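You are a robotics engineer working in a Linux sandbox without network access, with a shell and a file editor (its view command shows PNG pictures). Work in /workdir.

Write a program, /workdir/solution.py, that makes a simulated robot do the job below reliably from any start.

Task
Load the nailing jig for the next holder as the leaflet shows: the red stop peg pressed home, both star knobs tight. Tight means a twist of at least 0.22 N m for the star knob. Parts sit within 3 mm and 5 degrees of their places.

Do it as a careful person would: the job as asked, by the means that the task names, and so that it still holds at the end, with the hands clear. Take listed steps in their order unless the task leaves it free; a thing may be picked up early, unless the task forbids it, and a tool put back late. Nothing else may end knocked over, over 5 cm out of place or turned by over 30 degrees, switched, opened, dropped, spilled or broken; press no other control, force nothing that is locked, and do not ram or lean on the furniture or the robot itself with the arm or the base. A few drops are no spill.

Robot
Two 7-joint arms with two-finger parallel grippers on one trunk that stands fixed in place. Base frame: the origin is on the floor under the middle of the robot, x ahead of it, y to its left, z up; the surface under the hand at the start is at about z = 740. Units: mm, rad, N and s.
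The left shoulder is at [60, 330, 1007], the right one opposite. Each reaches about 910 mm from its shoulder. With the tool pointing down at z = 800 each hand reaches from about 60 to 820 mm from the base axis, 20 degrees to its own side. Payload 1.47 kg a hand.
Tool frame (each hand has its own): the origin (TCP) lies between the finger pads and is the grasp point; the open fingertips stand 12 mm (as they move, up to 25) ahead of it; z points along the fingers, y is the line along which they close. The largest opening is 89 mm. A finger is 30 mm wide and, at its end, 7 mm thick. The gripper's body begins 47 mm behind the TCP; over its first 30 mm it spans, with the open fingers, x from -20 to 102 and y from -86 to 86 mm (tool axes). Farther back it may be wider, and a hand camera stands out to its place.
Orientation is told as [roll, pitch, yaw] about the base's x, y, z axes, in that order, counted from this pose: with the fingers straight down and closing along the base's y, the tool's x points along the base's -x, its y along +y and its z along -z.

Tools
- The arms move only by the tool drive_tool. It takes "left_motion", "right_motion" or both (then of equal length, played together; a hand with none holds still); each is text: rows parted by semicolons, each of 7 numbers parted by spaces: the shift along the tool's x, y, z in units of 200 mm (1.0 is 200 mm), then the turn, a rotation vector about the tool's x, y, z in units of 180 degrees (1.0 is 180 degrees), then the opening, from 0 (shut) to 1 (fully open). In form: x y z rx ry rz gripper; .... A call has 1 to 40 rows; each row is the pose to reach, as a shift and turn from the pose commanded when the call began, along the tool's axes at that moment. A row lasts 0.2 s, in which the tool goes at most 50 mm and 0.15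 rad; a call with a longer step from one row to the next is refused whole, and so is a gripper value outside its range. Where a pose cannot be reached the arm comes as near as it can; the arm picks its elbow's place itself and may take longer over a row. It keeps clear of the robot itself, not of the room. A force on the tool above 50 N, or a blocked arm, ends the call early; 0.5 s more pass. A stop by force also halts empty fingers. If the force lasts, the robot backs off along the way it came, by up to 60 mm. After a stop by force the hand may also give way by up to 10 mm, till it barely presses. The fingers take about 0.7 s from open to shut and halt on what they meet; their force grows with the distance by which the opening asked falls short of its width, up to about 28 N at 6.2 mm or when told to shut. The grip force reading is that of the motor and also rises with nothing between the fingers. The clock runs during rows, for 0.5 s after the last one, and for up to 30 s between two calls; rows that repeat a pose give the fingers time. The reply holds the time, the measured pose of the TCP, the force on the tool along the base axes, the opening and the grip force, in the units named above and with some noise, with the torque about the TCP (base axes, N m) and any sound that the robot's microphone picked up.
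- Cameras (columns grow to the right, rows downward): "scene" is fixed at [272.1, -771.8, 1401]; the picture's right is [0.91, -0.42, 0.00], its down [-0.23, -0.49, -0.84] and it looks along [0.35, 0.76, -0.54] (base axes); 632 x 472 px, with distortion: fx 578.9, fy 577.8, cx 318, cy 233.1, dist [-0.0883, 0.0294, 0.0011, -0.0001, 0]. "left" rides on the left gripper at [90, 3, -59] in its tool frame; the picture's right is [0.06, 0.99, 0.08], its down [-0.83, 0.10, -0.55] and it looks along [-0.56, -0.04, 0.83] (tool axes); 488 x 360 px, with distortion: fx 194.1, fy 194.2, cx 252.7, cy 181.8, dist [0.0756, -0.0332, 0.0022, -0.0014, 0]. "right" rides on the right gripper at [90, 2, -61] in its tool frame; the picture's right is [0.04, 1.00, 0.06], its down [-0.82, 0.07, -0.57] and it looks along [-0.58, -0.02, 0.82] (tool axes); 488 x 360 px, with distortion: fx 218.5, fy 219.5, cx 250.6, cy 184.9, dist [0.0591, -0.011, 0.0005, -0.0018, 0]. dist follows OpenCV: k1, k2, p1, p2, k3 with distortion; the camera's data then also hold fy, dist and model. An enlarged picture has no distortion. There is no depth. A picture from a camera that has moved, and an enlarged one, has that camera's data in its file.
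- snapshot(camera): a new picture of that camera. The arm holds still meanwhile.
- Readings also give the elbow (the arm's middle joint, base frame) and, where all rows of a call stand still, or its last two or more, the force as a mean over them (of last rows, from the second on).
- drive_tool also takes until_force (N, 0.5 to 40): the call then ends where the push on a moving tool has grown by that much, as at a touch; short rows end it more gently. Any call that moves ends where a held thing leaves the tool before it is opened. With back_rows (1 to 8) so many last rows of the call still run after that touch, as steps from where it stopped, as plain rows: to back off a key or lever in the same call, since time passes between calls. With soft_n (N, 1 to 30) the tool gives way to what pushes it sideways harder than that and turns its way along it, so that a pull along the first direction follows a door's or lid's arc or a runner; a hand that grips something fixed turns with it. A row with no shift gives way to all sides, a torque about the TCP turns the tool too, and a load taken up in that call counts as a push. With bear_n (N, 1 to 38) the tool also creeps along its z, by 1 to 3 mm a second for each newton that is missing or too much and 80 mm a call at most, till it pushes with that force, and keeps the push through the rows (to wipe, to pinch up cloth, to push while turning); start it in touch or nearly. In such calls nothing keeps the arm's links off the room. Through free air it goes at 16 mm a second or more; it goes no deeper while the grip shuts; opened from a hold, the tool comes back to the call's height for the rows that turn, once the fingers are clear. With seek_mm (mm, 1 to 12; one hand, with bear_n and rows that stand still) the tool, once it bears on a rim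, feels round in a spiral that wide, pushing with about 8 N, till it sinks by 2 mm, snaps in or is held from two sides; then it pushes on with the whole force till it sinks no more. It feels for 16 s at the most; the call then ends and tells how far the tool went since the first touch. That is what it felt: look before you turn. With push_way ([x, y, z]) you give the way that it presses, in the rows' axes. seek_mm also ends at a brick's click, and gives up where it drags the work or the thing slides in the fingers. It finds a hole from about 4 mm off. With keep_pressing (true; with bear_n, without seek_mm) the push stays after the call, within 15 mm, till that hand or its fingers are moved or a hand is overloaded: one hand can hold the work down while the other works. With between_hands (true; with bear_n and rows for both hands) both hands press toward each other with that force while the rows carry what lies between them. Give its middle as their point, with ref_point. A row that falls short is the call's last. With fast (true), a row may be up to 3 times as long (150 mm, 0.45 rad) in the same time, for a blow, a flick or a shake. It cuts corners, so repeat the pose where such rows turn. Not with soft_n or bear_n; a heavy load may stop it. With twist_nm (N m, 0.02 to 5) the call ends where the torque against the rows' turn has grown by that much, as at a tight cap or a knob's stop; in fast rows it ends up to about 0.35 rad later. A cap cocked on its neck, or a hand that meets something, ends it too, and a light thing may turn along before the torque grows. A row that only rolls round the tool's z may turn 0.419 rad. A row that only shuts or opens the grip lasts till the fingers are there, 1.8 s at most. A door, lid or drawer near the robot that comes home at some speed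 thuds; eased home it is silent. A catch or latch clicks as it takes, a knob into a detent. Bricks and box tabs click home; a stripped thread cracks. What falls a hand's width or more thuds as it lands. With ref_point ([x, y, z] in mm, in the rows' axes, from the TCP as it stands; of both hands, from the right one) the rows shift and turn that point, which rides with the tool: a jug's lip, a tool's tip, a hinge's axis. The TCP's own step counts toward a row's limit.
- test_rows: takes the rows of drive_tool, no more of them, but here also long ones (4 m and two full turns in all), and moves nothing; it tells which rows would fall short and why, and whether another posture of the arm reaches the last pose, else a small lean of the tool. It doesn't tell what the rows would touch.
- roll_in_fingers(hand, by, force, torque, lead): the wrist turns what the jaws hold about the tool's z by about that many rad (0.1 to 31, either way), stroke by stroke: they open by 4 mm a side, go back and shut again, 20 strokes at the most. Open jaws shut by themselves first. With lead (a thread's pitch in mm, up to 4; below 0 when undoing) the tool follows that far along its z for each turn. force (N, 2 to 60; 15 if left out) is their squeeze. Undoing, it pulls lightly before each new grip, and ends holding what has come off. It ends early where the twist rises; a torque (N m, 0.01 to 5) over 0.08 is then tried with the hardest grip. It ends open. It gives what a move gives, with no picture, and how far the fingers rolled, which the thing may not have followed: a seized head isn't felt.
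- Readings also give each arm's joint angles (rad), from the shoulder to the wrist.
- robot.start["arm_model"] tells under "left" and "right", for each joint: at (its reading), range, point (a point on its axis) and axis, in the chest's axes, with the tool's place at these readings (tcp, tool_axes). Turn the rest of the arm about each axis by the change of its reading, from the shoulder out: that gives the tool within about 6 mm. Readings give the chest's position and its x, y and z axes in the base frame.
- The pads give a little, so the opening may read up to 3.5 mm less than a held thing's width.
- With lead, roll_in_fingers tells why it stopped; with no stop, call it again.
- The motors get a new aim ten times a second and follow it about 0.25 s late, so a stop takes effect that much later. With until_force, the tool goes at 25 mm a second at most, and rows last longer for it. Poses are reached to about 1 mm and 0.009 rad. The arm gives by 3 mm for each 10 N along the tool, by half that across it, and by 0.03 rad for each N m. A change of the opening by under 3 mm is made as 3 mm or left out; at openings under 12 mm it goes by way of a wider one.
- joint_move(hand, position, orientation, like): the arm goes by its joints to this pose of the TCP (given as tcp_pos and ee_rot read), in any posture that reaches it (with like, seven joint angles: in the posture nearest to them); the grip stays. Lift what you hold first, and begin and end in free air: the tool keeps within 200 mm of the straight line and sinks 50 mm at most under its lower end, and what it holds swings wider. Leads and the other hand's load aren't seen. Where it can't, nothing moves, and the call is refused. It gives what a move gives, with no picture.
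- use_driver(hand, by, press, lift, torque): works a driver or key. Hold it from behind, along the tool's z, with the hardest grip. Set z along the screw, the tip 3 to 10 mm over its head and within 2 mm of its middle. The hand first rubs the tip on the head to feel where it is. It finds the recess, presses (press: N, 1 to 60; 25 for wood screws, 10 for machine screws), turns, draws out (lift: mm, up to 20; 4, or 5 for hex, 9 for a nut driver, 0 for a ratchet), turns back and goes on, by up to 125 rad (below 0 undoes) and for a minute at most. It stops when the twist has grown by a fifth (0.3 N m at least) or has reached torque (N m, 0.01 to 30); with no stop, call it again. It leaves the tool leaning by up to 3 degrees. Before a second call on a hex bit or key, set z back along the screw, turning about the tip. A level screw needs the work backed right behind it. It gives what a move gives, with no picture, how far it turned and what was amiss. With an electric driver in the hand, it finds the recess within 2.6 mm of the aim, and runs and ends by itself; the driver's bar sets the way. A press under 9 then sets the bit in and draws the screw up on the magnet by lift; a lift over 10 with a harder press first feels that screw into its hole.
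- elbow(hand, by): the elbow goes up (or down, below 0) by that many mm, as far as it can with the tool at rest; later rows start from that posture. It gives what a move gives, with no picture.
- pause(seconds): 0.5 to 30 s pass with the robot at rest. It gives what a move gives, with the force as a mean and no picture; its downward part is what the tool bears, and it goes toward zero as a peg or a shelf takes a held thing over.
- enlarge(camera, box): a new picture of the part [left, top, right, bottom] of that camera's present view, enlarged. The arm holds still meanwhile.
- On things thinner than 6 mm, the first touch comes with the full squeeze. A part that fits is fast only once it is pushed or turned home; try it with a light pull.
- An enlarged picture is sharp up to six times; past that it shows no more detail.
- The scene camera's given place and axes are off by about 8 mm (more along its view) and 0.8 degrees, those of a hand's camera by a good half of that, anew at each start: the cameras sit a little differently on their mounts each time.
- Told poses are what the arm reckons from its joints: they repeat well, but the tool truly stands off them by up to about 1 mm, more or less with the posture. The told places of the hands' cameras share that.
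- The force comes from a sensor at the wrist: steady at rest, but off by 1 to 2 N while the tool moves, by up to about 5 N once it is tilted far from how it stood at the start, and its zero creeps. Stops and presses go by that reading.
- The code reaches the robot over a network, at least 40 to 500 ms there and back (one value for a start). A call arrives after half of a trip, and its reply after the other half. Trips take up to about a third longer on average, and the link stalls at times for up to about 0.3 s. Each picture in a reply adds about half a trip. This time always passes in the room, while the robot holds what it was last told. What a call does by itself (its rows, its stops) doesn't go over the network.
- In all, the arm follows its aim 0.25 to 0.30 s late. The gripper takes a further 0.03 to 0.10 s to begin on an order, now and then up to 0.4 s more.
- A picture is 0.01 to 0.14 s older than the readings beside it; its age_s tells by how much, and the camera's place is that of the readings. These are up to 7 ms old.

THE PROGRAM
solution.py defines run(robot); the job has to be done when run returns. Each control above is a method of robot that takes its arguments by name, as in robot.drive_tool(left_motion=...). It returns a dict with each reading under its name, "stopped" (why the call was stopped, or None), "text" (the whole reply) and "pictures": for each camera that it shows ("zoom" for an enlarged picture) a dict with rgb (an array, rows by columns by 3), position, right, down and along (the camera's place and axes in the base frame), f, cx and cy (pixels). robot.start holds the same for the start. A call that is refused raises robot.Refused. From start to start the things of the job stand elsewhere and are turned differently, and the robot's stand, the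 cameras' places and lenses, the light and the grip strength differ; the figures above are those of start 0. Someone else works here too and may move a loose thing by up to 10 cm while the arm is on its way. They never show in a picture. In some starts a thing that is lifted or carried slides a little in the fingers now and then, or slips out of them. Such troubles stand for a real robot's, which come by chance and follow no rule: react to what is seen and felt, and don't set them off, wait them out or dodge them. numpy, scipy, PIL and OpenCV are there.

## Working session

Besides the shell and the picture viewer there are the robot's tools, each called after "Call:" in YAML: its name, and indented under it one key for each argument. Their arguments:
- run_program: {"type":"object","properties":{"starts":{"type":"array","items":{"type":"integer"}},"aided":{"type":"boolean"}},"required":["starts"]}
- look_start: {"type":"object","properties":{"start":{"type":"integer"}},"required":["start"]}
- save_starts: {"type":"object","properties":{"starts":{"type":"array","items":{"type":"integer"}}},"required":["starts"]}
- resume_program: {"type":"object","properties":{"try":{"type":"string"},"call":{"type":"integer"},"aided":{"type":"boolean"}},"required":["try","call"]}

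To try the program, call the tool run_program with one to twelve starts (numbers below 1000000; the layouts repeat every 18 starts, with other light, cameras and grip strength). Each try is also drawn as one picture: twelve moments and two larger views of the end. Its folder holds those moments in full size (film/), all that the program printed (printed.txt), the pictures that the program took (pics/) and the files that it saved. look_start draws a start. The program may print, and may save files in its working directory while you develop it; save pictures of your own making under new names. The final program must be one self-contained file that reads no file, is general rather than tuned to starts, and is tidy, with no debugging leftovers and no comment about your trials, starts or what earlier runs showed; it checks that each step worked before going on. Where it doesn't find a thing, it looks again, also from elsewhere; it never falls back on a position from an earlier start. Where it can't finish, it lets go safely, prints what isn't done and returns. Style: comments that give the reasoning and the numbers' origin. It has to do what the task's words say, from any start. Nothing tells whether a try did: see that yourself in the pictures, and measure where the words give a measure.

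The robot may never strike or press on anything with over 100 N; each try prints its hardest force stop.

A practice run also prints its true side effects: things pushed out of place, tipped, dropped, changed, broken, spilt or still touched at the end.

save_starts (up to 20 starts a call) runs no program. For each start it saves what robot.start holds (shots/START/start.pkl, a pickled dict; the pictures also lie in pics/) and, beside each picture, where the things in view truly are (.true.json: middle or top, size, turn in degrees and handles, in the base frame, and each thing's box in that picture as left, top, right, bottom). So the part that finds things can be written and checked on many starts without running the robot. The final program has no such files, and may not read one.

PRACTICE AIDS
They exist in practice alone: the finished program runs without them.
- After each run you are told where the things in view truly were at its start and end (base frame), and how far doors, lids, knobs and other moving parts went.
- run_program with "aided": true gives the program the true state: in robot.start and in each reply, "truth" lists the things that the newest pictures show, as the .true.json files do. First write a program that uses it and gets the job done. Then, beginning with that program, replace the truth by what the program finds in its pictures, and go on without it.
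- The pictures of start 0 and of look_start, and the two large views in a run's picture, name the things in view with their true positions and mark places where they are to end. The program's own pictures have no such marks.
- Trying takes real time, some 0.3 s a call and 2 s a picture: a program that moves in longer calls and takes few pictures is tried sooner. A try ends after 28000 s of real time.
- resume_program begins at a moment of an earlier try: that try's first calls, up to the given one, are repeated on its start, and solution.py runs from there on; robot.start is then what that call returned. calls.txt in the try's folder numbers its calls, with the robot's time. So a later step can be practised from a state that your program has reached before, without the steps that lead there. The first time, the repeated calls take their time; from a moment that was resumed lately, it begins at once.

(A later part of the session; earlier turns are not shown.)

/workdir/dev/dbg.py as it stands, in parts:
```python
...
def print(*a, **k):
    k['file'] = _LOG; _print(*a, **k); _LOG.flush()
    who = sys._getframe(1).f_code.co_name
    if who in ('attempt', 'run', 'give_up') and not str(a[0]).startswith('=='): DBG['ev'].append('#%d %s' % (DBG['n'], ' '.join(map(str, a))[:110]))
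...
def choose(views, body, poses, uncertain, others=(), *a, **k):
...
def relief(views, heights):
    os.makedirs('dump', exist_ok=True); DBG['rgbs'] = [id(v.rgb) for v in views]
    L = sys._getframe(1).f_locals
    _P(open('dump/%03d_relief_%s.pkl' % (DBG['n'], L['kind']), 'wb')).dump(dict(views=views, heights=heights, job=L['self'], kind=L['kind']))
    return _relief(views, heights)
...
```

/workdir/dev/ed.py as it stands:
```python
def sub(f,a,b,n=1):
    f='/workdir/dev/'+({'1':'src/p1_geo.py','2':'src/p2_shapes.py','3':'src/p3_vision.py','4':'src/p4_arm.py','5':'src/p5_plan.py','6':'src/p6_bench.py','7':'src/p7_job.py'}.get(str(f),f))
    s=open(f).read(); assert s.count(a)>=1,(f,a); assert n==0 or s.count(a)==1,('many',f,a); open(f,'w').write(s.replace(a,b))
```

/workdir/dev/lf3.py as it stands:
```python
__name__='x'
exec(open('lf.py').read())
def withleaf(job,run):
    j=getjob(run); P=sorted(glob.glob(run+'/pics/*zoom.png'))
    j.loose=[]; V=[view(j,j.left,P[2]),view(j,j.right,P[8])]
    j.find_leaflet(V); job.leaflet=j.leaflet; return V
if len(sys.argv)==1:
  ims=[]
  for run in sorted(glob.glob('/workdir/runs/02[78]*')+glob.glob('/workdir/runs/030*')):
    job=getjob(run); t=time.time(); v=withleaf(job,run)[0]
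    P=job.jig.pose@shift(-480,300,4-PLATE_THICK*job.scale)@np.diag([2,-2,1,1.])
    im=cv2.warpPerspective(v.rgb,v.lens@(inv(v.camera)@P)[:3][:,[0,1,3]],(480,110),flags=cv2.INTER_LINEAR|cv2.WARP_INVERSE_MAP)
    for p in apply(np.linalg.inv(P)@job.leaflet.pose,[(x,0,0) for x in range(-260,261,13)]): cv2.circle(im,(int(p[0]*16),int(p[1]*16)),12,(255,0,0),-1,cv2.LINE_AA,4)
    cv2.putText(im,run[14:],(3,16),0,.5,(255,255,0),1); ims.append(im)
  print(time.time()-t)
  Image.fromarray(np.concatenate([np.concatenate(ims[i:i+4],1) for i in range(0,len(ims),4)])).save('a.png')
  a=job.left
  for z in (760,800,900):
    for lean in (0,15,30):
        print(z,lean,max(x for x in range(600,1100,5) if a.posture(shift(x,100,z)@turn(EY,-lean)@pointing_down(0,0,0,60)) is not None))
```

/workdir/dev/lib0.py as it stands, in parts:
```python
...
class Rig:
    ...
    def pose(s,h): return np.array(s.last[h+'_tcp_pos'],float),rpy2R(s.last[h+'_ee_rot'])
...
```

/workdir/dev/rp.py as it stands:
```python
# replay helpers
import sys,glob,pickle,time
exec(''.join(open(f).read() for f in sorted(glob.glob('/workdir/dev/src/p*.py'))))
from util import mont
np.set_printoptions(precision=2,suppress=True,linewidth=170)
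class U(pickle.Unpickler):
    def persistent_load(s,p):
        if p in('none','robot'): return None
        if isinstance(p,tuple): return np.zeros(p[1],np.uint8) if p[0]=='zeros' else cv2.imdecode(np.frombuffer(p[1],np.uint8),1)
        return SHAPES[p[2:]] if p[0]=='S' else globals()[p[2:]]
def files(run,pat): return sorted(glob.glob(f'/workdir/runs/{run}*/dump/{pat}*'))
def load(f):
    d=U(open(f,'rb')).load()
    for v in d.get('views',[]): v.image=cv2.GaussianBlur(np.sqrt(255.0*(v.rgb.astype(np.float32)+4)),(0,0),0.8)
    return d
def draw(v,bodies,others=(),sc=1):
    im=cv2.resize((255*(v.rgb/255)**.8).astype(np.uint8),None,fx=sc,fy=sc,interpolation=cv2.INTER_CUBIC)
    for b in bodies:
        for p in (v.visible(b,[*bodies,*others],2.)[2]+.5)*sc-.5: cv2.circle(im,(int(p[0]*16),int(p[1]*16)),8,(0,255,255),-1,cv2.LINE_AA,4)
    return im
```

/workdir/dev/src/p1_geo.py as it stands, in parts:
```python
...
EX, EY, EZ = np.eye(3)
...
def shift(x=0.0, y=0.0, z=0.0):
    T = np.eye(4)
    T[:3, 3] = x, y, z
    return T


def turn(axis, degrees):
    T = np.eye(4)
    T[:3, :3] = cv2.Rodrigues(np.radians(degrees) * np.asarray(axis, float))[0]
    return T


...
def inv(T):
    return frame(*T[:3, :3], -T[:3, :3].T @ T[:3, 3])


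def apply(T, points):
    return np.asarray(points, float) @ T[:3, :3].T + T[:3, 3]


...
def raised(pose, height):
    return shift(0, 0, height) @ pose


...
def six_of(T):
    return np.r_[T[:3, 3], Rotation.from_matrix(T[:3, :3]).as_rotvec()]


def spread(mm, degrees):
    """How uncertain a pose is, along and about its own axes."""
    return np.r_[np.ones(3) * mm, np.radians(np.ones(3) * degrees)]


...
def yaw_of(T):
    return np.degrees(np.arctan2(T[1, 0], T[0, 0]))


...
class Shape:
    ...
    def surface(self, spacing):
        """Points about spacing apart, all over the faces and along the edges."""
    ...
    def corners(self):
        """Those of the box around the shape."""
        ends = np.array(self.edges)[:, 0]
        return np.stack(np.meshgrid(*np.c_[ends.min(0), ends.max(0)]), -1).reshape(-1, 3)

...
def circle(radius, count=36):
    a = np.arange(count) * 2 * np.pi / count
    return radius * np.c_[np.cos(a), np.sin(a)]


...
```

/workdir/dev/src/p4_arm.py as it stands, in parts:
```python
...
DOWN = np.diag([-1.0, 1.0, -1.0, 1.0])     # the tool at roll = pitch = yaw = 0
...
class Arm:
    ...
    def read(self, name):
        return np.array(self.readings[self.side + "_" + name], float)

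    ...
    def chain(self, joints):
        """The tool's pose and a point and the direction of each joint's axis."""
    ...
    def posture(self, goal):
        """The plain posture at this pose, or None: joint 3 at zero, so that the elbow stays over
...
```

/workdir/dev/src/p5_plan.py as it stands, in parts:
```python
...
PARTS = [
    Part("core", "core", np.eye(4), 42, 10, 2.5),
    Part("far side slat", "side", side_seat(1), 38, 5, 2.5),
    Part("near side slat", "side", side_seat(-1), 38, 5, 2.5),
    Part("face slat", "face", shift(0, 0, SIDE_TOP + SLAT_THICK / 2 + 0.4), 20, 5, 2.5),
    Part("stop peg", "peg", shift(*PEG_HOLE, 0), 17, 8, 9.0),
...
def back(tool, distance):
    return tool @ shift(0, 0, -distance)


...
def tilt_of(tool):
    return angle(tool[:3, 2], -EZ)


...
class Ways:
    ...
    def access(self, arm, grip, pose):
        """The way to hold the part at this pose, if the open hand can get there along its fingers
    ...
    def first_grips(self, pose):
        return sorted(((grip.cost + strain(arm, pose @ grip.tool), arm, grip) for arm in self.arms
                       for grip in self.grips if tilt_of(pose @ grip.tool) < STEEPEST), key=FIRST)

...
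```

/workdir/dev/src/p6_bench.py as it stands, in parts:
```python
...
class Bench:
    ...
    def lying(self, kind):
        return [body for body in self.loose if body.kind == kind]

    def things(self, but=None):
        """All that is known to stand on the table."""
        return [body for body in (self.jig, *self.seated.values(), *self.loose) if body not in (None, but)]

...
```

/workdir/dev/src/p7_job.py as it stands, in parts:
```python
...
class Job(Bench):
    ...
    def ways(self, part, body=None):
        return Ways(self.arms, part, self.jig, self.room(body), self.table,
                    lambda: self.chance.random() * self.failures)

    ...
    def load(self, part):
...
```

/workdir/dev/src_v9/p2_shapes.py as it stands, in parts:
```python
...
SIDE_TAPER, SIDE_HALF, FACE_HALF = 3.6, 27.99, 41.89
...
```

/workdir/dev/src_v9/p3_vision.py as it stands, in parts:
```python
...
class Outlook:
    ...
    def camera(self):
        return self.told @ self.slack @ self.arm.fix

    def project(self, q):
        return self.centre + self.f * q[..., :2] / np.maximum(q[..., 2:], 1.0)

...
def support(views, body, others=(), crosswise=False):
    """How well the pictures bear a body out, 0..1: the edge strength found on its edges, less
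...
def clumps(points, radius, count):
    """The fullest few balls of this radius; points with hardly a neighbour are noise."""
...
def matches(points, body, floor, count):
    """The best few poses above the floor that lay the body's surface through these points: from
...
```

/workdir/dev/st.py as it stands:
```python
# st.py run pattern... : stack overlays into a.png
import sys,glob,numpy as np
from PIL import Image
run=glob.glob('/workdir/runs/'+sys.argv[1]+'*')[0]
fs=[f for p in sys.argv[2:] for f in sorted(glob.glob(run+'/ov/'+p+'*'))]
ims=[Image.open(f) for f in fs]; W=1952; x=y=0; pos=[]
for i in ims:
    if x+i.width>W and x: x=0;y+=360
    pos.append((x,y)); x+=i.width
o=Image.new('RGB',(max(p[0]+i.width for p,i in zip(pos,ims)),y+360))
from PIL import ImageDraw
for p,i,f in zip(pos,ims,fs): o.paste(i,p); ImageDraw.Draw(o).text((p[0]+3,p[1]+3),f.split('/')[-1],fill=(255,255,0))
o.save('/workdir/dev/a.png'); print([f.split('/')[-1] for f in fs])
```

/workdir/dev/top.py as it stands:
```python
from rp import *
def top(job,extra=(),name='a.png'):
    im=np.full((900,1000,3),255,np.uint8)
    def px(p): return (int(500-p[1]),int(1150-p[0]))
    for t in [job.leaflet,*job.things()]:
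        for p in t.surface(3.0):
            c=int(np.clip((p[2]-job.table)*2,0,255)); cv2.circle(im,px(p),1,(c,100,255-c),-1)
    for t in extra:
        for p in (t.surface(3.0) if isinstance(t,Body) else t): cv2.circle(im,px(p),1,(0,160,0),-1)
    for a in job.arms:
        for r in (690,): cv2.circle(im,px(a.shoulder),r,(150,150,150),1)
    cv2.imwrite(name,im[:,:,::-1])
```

```bash
cd /workdir/dev; ls /workdir/runs/044_start101/*.pkl; grep -E "#35[12] " /workdir/runs/044_start101/log.txt | cut -c1-900; cat > t.py <<'E'
from top import *
job=U(open(sorted(glob.glob('/workdir/runs/044_start101/ck4_354*'))[0],'rb')).load()[2]
a=job.left
print(np.array(a.model['range']))
print(a.read('joint angles'), a.read('elbow'))
b=job.missed['face']; print(b.pose)
w=job.ways(PARTS[3],b)
for c,arm,g in w.first_grips(b.pose)[:400]:
    t=b.pose@g.tool
    if abs(yaw_of(t@DOWN)-57)<3 and abs(tilt_of(t)-24.5)<2 and arm is a and w.access(a,g,b.pose):
        print(c,t[:3,3],[a.posture(p) for p in (t,raised(t,42),raised(t,120))])
print(a.wall)
E
python t.py
```

```text
/workdir/runs/044_start101/ck0_2.pkl
/workdir/runs/044_start101/ck1_51.pkl
/workdir/runs/044_start101/ck2_103.pkl
/workdir/runs/044_start101/ck2_82.pkl
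/workdir/runs/044_start101/ck3_170.pkl
/workdir/runs/044_start101/ck3_190.pkl
/workdir/runs/044_start101/ck4_294.pkl
/workdir/runs/044_start101/ck4_315.pkl
/workdir/runs/044_start101/ck4_354.pkl
/workdir/runs/044_start101/ck5_401.pkl
/workdir/runs/044_start101/ckE_401.pkl
   #351 t596 l drive<go<take<pick [458.  270.7 805.1] yaw 57.5 tilt 24.5 F [-0.1  0.3  0.4] M [-0.03  0.02 -0.01] op 88.8 gf 0.1 {'until_force': 5} left hand out of reach, approached as far as the arm can: row 1 (row 1: joint 7 at its end (1 is at the shoulder); short by 8.0 mm and 0.017 rad)
   #352 t602 l drive<feel<take<pick [463.6 257.6 792.1] yaw 57.1 tilt 24.6 F [0.1 0.5 0.4] M [-0.04  0.04 -0.01] op 88.8 gf 0.1 {'until_force': 5} the left forearm leant on something, up to 62 N | hardest press of base, trunk or arm so far: 61 N | stops so far: 1 | stopped in row 9 (left hand): the arm was blocked (forearm on something outside); the commanded pose is now the measured one
== SUMMARY steps 5 DROP side | #101 SLIP at [522. 281. 913.] | #101 Could not seat the far side slat: it has slipped out of the fingers. | DROP side | #188 SLIP at [518. 275. 919.] | #188 Could not seat the near side slat: it has slipped out of the fingers. | DROP face | #313 SLIP at [539. 226. 944.] | #313 Could not seat the face slat: it has slipped out of the fingers. | #352 LEANT | #352 Could not seat the face slat: the fingers met something. | #354 LEANT | #355 LEANT | #356 LEANT | #357 LEANT | #358 LEANT | #359 LEANT || core 0.63/0.6/0.1; core 0.63/0.7/0.3; far si 0.71/0.8/0.3; far si 0.80/0.9/0.6; core 0.63/0.5/0.3; near s 0.71/0.7/0.1; near s 0.77/0.6/0.5; far si 0.79/0.9/0.6; core 0.59/0.6/0.5; face s 0.70/0.2/0.5
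[[-3.05  3.05]
 [-2.02  2.06]
 [-3.05  3.05]
 [-0.05  3.16]
 [-3.05  3.05]
 [-1.66  3.11]
 [-3.05  3.05]]
[-2.1   0.14  2.31  2.81  0.54  0.01 -2.5 ] [  91.  355. 1302.]
[[  0.54  -0.75  -0.37 470.22]
 [  0.84   0.5    0.2  252.74]
 [  0.03  -0.43   0.9  757.37]
 [  0.     0.     0.     1.  ]]
[[  0.     1.    -0.03 678.01]
 [  0.    -0.03  -1.   475.49]
 [ -1.     0.    -0.   754.27]
 [  0.     0.     0.     1.  ]]
```

```bash
cd /workdir/dev; python st.py 044_start99 116_is 142_is; cp a.png b.png; python st.py 044_start100 116_is 154_is 180_is
```

```text
['116_is_there_side_38.jpg', '142_is_there_side_42.jpg']
['116_is_there_side_38.jpg', '154_is_there_side_46.jpg', '180_is_there_side_50.jpg']
```

View /workdir/dev/b.png

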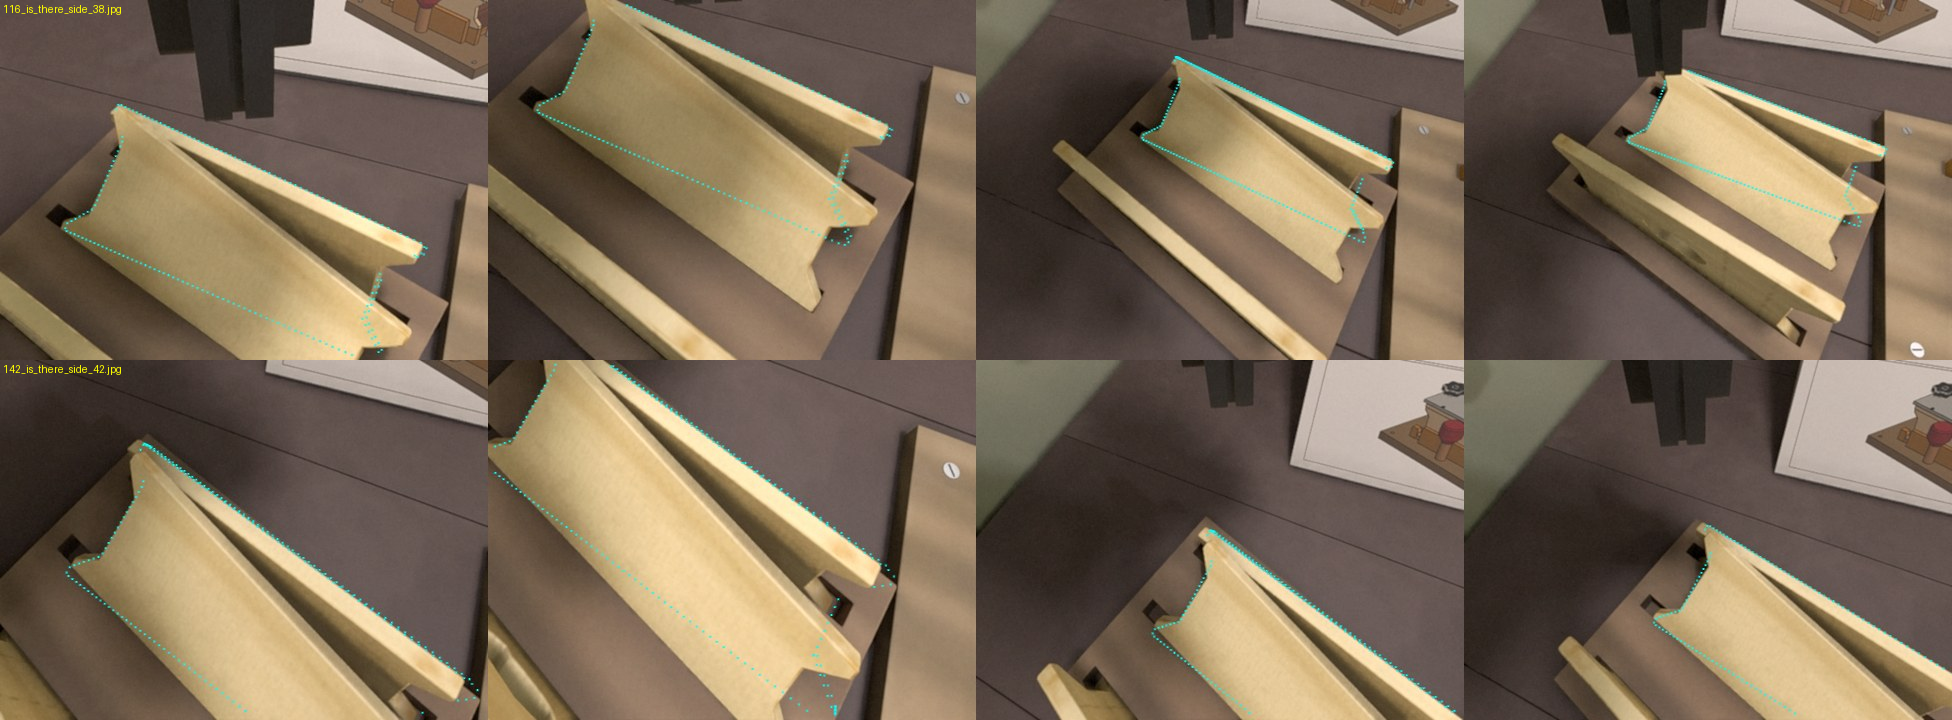

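View /workdir/dev/a.png

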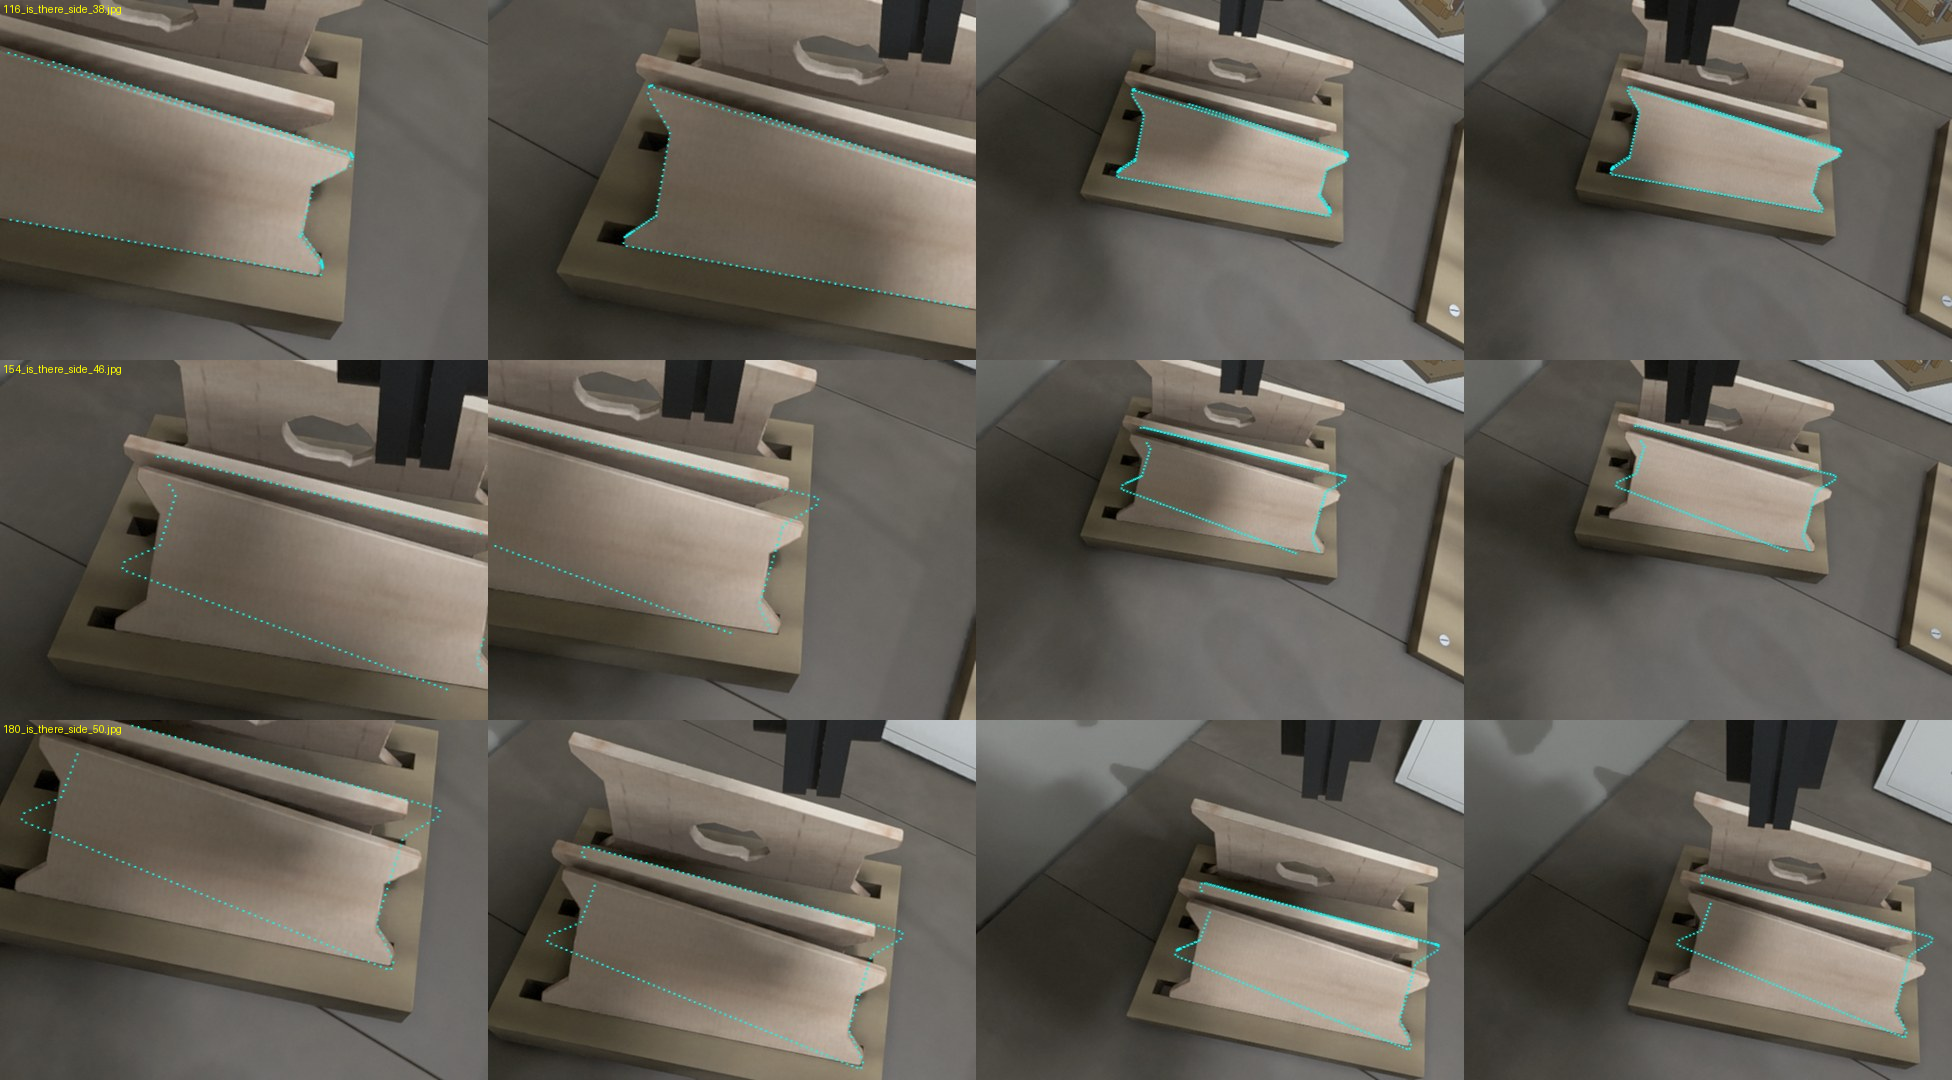

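```bash
cd /workdir/dev; grep -n "joint_move" /workdir/runs/044_start101/calls.txt | sed -n '1,2p;/^34[0-9]/p' | cut -c1-400; cat > t.py <<'E'
from top import *
job=U(open(sorted(glob.glob('/workdir/runs/044_start101/ck4_354*'))[0],'rb')).load()[2]
a=job.left
print(a.tool, a.chain(a.read('joint angles'))[:2])
b=job.missed['face']
w=job.ways(PARTS[3],b)
a.model['range']=[[-9,9]]*7
for c,arm,g in w.first_grips(b.pose)[:400]:
    t=b.pose@g.tool
    if abs(yaw_of(t@DOWN)-57)<3 and abs(tilt_of(t)-24.5)<2 and arm is a and abs(g.width-78.5)<.2:
        print(c,t[:3,3]); print(np.array([a.posture(p) for p in (t,back(t,40),raised(t,42),raised(back(t,35),90))]))
E
python t.py
```

```text
3:3 6.4 s joint_move
4:4 8.1 s joint_move
342:342 582.7 s joint_move
343:343 588.6 s joint_move
[[ -0.55  -0.75   0.37 450.3 ]
 [ -0.84   0.52  -0.19 262.3 ]
 [ -0.05  -0.41  -0.91 820.7 ]
 [  0.     0.     0.     1.  ]] (array([[ -0.55,  -0.75,   0.37, 449.84],
       [ -0.84,   0.52,  -0.18, 262.12],
       [ -0.05,  -0.41,  -0.91, 820.7 ],
       [  0.  ,   0.  ,   0.  ,   1.  ]]), array([[  59.93,  329.99, 1007.  ],
       [  59.93,  329.99, 1007.  ],
       [  39.34,  365.28, 1297.13],
       [  90.47,  354.45, 1302.11],
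       [ 290.87,  280.41, 1023.33],
       [ 290.87,  280.41, 1023.33],
       [ 394.24,  289.78,  957.02]]))
3.460607309810693 [471.73 263.27 767.07]
[[ 0.29  0.2   0.    2.52  1.74  0.09  2.7 ]
 [ 0.27  0.01  0.    2.67  1.34  0.1   3.09]
 [ 0.27  0.03  0.    2.64  1.21  0.1  -3.07]
 [ 0.14 -0.31  0.    2.75  0.5   0.32 -2.45]]
5.811456340882477 [470.42 263.99 770.24]
[[ 0.29  0.19  0.    2.54  1.71  0.09  2.73]
 [ 0.27 -0.    0.    2.69  1.29  0.1   3.13]
 [ 0.27  0.01  0.    2.66  1.18  0.11 -3.03]
 [ 0.14 -0.32  0.    2.75  0.48  0.33 -2.44]]
7.427974331959366 [469.85 264.29 771.59]
[[ 0.29  0.18  0.    2.54  1.7   0.09  2.74]
 [ 0.26 -0.01  0.    2.69  1.28  0.1  -3.14]
 [ 0.27  0.01  0.    2.66  1.16  0.11 -3.02]
 [ 0.14 -0.33  0.    2.76  0.48  0.34 -2.44]]
```

```bash
cd /workdir/dev; cp -r src src_v10; cat t_scour.py; ls /workdir/runs/044_start99/dump | grep relief | head -5; ls /workdir/runs/044_start100/dump | grep relief | head; ls /workdir/runs/04*/dump/*relief* | wc -l; df -h /workdir | tail -1
```

```text
__name__='x'
exec(open('lf3.py').read())
run=glob.glob('/workdir/runs/'+sys.argv[1]+'*')[0]
for f in sorted(glob.glob(run+'/dump/*relief*'),key=lambda f:int(f.split('/')[-1].split('_')[0]))[:int(sys.argv[2])]:
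    d=load(f); self=d['job']; withleaf(self,run); views=d['views']
    self.loose=[b for b in self.loose if not b.stray]
    points = relief(views, d['heights'])
    x, y, _ = apply(inv(self.leaflet.pose), points).T
    leaflet = (np.abs(x) < 280) & (y > -3)
    points = points[(points[:, 2] > self.table + 3.5) & (self.room().tree.query(points)[0] > 4) & ~leaflet]
    body, others = self.body(d['kind'], np.eye(4)), self.things()
    print(f[-22:],views[0].camera[:3,3],len(points))
    for clump in clumps(points, np.ptp(body.shape.corners(), axis=0).max() / 2, 3):
        poses = matches(clump, body, self.table, 8)
        if poses:
            s=choose(views[:3], body, poses, spread(3, 3), others, (4, 3, 2, 1.2))
            print('   ',len(clump),clump.mean(0),'%.2f'%s,'%.2f'%support(views[:3],Body(body.shape.crosswise(), body.pose, body.scale),others),body.pose[:3,3],body.pose[2,:3])
1002_relief_side.pkl
1014_relief_side.pkl
1027_relief_side.pkl
1038_relief_side.pkl
1049_relief_side.pkl
114_relief_side.pkl
152_relief_side.pkl
165_relief_side.pkl
178_relief_side.pkl
205_relief_side.pkl
218_relief_side.pkl
249_relief_side.pkl
262_relief_side.pkl
277_relief_side.pkl
304_relief_side.pkl
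335
/dev/vda        252G   16G   66G  20% /
```

```bash
cd /workdir/dev; cat > t_scour.py <<'E'
from rp import *
ims=[]
for run,n in [a.split(':') for a in sys.argv[1:]]:
    f=files(run,n+'_relief')[0]
    d=load(f); self=d['job']; views=d['views']
    points = relief(views, d['heights'])
    x, y, _ = apply(inv(self.leaflet.pose), points).T
    leaflet = (np.abs(x) < 280) & (y > -3)
    room=self.room()
    points = points[(points[:, 2] > self.table + 3.5) & (room.tree.query(points)[0] > 4) & ~leaflet]
    body, others = self.body(d['kind'], np.eye(4)), self.things()
    print(f[-22:],views[0].camera[:3,3],len(points))
    im=draw(views[0],[],sc=2)
    for p in views[0].project(apply(inv(views[0].camera),points)): cv2.circle(im,(int(2*p[0]),int(2*p[1])),1,(255,0,0),-1)
    ims.append(im)
    for clump in clumps(points, np.ptp(body.shape.corners(), axis=0).max() / 2, 1):
        poses = matches(clump, body, self.table, 16)
        for p in poses:
            body.pose=p; S=body.surface(3.0); a=(room.tree.query(S)[0]<1.2).mean()
            dist=cKDTree(body.surface(1.5)).query(clump)[0]
            s=choose(views[:3], body, [p], spread(3, 3), others, (4, 3, 2, 1.2))
            S=body.surface(3.0)
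            print('   ',len(clump),'in %.2f'%(dist<2).mean(),'touch %.3f %.3f'%(a,(room.tree.query(S)[0]<1.2).mean()),'%.2f'%s,'%.2f'%support(views[:3],body,others,True),body.pose[:3,3],body.pose[2,:3],'%.0f'%yaw_of(body.pose))
cv2.imwrite('a.png',np.concatenate(ims,1)[:,:,::-1])
E
python t_scour.py 044_start99:114 044_start100:152
```

```text
mp/114_relief_side.pkl [ 561.88  153.28 1010.18] 791
    708 in 0.76 touch 0.051 0.051 0.44 0.13 [678.71 161.55 795.53] [-0.05 -0.48  0.87] 67
    708 in 0.69 touch 0.048 0.043 0.35 0.01 [670.76 136.56 796.  ] [-0.07  0.49 -0.87] 66
    708 in 0.71 touch 0.056 0.054 0.41 0.06 [677.48 156.82 795.18] [-0.07  0.48 -0.87] 66
    708 in 0.69 touch 0.043 0.043 0.34 0.01 [667.61 126.45 796.26] [-0.05  0.52 -0.86] 67
    708 in 0.70 touch 0.057 0.056 0.43 0.10 [677.95 161.66 796.63] [0.12 0.48 0.87] -107
    708 in 0.70 touch 0.046 0.049 0.38 0.07 [674.5  146.5  794.97] [-0.08  0.49 -0.87] 66
    708 in 0.70 touch 0.055 0.048 0.36 0.03 [670.8  136.23 795.81] [0.14 0.48 0.87] -108
    708 in 0.71 touch 0.051 0.054 0.34 0.04 [673.73 142.65 794.83] [-0.05  0.57 -0.82] 67
    708 in 0.66 touch 0.044 0.043 0.06 0.04 [662.82 117.39 797.54] [ 0.03 -0.68  0.73] 62
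    708 in 0.66 touch 0.057 0.047 0.36 0.00 [660.42 108.06 798.78] [ 0.14 -0.59 -0.79] -108
    708 in 0.69 touch 0.046 0.046 0.32 0.01 [669.24 131.83 796.32] [-0.05  0.52 -0.85] 67
    708 in 0.63 touch 0.046 0.052 0.08 0.09 [678.96 154.14 795.67] [ 0.07 -0.55 -0.83] -110
    708 in 0.69 touch 0.049 0.053 0.35 0.11 [675.21 146.31 794.29] [-0.04 -0.57  0.82] 67
    708 in 0.66 touch 0.044 0.043 0.06 0.08 [674.38 143.59 796.28] [ 0.02 -0.64  0.77] 64
    708 in 0.58 touch 0.035 0.036 0.25 0.03 [654.46  86.7  798.2 ] [0.08 0.54 0.84] -105
    708 in 0.55 touch 0.052 0.051 0.07 0.09 [678.94 150.92 795.91] [ 0.12 -0.44 -0.89] -112
mp/152_relief_side.pkl [ 460.61  244.86 1021.29] 798
    725 in 0.64 touch 0.055 0.056 0.32 0.09 [601.07 289.5  788.51] [ 0.12  0.51 -0.85] 106
    725 in 0.64 touch 0.051 0.061 0.37 0.18 [598.32 298.33 789.04] [ 0.12 -0.51  0.85] 106
    725 in 0.64 touch 0.047 0.046 0.11 0.11 [607.15 292.97 794.17] [ 0.01 -0.52  0.85] 110
    725 in 0.66 touch 0.050 0.048 0.38 0.20 [597.04 299.89 790.12] [-0.06 -0.51 -0.86] -68
    725 in 0.64 touch 0.045 0.050 0.11 0.11 [602.95 290.3  788.83] [ 0.07 -0.53  0.85] 106
    725 in 0.60 touch 0.046 0.044 0.27 0.03 [603.55 280.65 788.3 ] [ 0.12  0.52 -0.85] 106
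    725 in 0.64 touch 0.046 0.047 0.14 0.13 [604.74 291.53 791.8 ] [ 0.04 -0.53  0.85] 108
    725 in 0.61 touch 0.045 0.046 0.09 0.11 [603.25 291.52 791.39] [-0.06  0.51  0.86] -75
    725 in 0.65 touch 0.051 0.055 0.18 0.23 [596.9  300.09 790.23] [ 0.05  0.55 -0.84] 110
    725 in 0.61 touch 0.044 0.040 0.09 0.01 [610.43 286.01 793.92] [ 0.03  0.51 -0.86] 110
    725 in 0.66 touch 0.046 0.047 0.06 0.05 [601.87 295.02 791.1 ] [ 0.06 -0.52  0.85] 107
    725 in 0.62 touch 0.051 0.045 0.09 0.08 [606.9  297.33 794.66] [ 0.01 -0.5   0.87] 112
    725 in 0.61 touch 0.044 0.046 0.07 0.03 [604.3  285.95 789.76] [-0.01 -0.52 -0.86] -67
    725 in 0.61 touch 0.050 0.043 0.15 0.04 [600.49 293.1  789.09] [-0.03  0.54  0.84] -71
    725 in 0.57 touch 0.054 0.075 0.38 0.07 [594.42 309.85 790.13] [-0.08  0.49  0.87] -67
    725 in 0.59 touch 0.044 0.039 0.06 0.01 [607.55 276.87 789.35] [ 0.01 -0.52 -0.86] -68
```

View /workdir/dev/a.png

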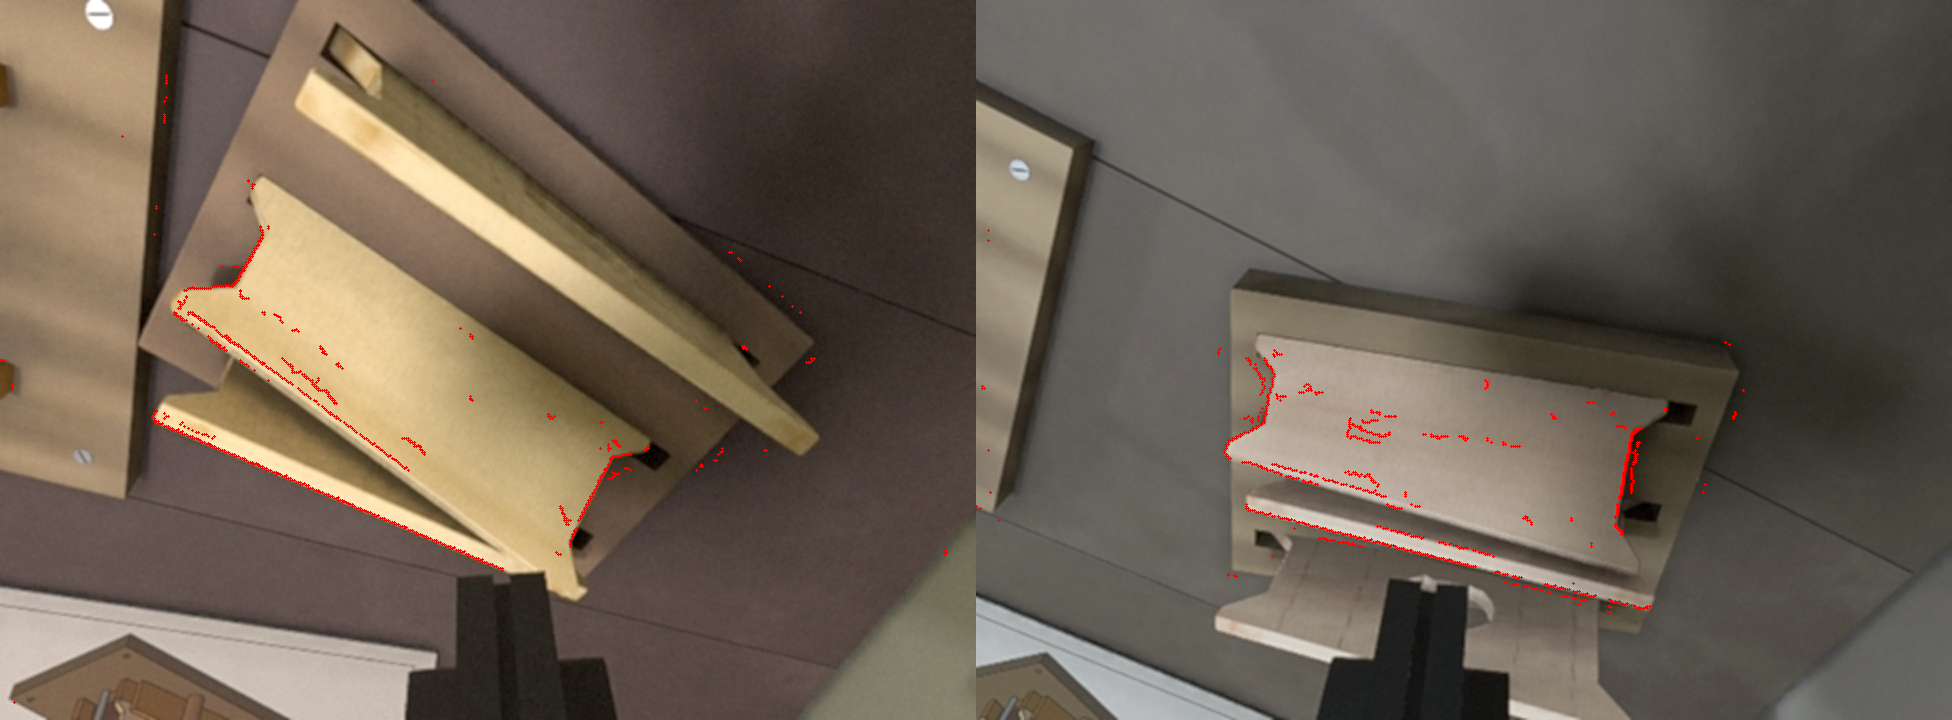

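```bash
cd /workdir/dev; python - <<'E'
from ed import sub
sub(2,'''def rack_shape():''','''def leanings(slat):
    """The poses of a slat as it rocks in its slot, which is 2 mm wider than it and 16 mm deep."""
    foot = (SIDE_HALF if slat.kind == "side" else FACE_HALF) - 8
    return [slat.pose @ shift(0, -foot) @ turn(EX, lean) @ shift(0, foot) for lean in (0, -7, 7)]


def rack_shape():''')
sub(6,'''                poses = [slat.pose @ shift(x) for x in (0, -3, 3)]''','''                poses = [pose @ shift(x) for pose in leanings(slat) for x in (0, -3, 3)]''')
sub(6,'''        points = relief(views, self.table + np.arange(-12.0, 150.0))
''','''        for slat in self.lying("side") + self.lying("face"):
            if slat.racked:                # what fell may have tipped it
                choose(views, slat, leanings(slat), IN_SLOT, self.things(slat), (2, 1.2, 0.8))
        points = relief(views, self.table + np.arange(-12.0, 150.0))
''')
sub(6,'''                # In its slot a slat can slide lengthwise and lean a little.
''','')
sub(6,'''                results.append((choose(views, slat, poses, spread([2, 0.7, 0.7], [2, 0.5, 0.3]),
                                       self.things(), (2, 1.2, 0.8)), slat))''','''                results.append((choose(views, slat, poses, IN_SLOT, self.things(), (2, 1.2, 0.8)), slat))''')
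sub(6,'''for chance edges up to 0.3
''','''for chance edges up to 0.3
IN_SLOT = spread([2, 0.7, 0.7], [2, 0.5, 0.3])     # a slat in the rack can slide lengthwise and lean
''')
E
cat > t_scour.py <<'E'
from rp import *
ims=[]
for run,n in [a.split(':') for a in sys.argv[1:]]:
    f=files(run,n+'_relief')[0]
    d=load(f); self=d['job']; views=d['views']
    for slat in self.lying("side") + self.lying("face"):
        if slat.racked:
            p=slat.pose
            s=choose(views, slat, leanings(slat), IN_SLOT, self.things(slat), (2, 1.2, 0.8))
            e=six_of(inv(p)@slat.pose); print(slat.kind,'%.2f'%s,e[:3],np.degrees(e[3:]), [six_of(v.slack)[:3] for v in views])
    points = relief(views, d['heights'])
    x, y, _ = apply(inv(self.leaflet.pose), points).T
    leaflet = (np.abs(x) < 280) & (y > -3)
    room=self.room()
    points = points[(points[:, 2] > self.table + 3.5) & (room.tree.query(points)[0] > 4) & ~leaflet]
    body, others = self.body(d['kind'], np.eye(4)), self.things()
    print(f[-22:],views[0].camera[:3,3],len(points))
    for clump in clumps(points, np.ptp(body.shape.corners(), axis=0).max() / 2, 1):
        poses = matches(clump, body, self.table, 8)
        s=choose(views[:3], body, poses, spread(3, 3), others, (4, 3, 2, 1.2))
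        print('   ',len(clump),'%.2f'%s,'%.2f'%support(views[:3],body,others,True),body.pose[:3,3],body.pose[2,:3],'%.0f'%yaw_of(body.pose))
    im=draw(views[0],[body]+self.lying("side") + self.lying("face"),others,sc=1)
    for p in views[0].project(apply(inv(views[0].camera),points)): cv2.circle(im,(int(p[0]),int(p[1])),0,(255,0,0),-1)
    ims.append(im)
cv2.imwrite('a.png',np.concatenate(ims,1)[:,:,::-1])
E
python t_scour.py 044_start99:114 044_start99:127 044_start100:152 044_start100:165
```

```text
side 0.72 [0.41 0.81 2.39] [6.39 0.54 0.12] [array([-0.,  0.,  0.]), array([ 0.08, -0.15,  0.02]), array([-0.16, -0.01,  0.01]), array([ 0.05, -0.03,  0.19]), array([ 0.09, -0.19,  0.08])]
face 0.79 [0.59 0.16 0.32] [0.15 0.21 0.13] [array([ 0., -0., -0.]), array([-0.14,  0.01,  0.05]), array([ 0.01,  0.04, -0.02]), array([-0.06, -0.01, -0.16]), array([ 0.18, -0.17,  0.17])]
mp/114_relief_side.pkl [ 561.88  153.28 1010.18] 761
    695 0.55 0.49 [666.95 165.25 786.46] [-0.04  0.65  0.76] -115
side 0.76 [0.15 0.87 3.06] [4.07 0.52 0.02] [array([-0., -0., -0.]), array([ 0.17, -0.15,  0.05]), array([-0.04,  0.11,  0.16]), array([0.09, 0.11, 0.11]), array([-0.01, -0.11, -0.02])]
face 0.73 [ 0.58 -0.15  0.36] [-0.05  0.21  0.16] [array([ 0., -0., -0.]), array([ 0.21, -0.09, -0.01]), array([0.02, 0.18, 0.18]), array([-0.04,  0.05, -0.09]), array([-0.2 , -0.1 , -0.16])]
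mp/127_relief_side.pkl [ 510.23  178.33 1009.99] 816
    747 0.59 0.56 [666.53 164.75 786.6 ] [-0.05 -0.63 -0.77] -115
side 0.81 [ 0.76  1.43 -3.8 ] [-6.25  0.38  0.11] [array([ 0., -0.,  0.]), array([0.07, 0.24, 0.1 ]), array([ 0.19,  0.16, -0.04]), array([-0.04,  0.15, -0.01]), array([-0.02,  0.33,  0.09])]
face 0.86 [ 0.27  0.33 -0.88] [0.32 0.06 0.05] [array([-0., -0.,  0.]), array([ 0.16,  0.22, -0.12]), array([ 0.16,  0.11, -0.24]), array([-0.05,  0.08, -0.22]), array([-0.01,  0.29,  0.05])]
mp/152_relief_side.pkl [ 460.61  244.86 1021.29] 806
    714 0.72 0.57 [587.94 297.58 781.76] [-0.03  0.61  0.79] -72
side 0.81 [ 1.07  1.44 -3.07] [-6.73  0.45  0.02] [array([ 0., -0.,  0.]), array([0.1 , 0.36, 0.18]), array([0.02, 0.03, 0.04]), array([-0.05,  0.07,  0.08]), array([-0.01,  0.34, -0.  ])]
face 0.89 [ 0.46  0.44 -0.23] [ 0.08  0.08 -0.05] [array([ 0., -0.,  0.]), array([-0.03,  0.46, -0.06]), array([ 0.04,  0.08, -0.11]), array([0.  , 0.14, 0.01]), array([-0.13,  0.31,  0.06])]
mp/165_relief_side.pkl [ 498.04  192.72 1021.41] 806
    681 0.12 0.17 [623.78 299.81 792.16] [-0.08  0.12 -0.99] -77
```

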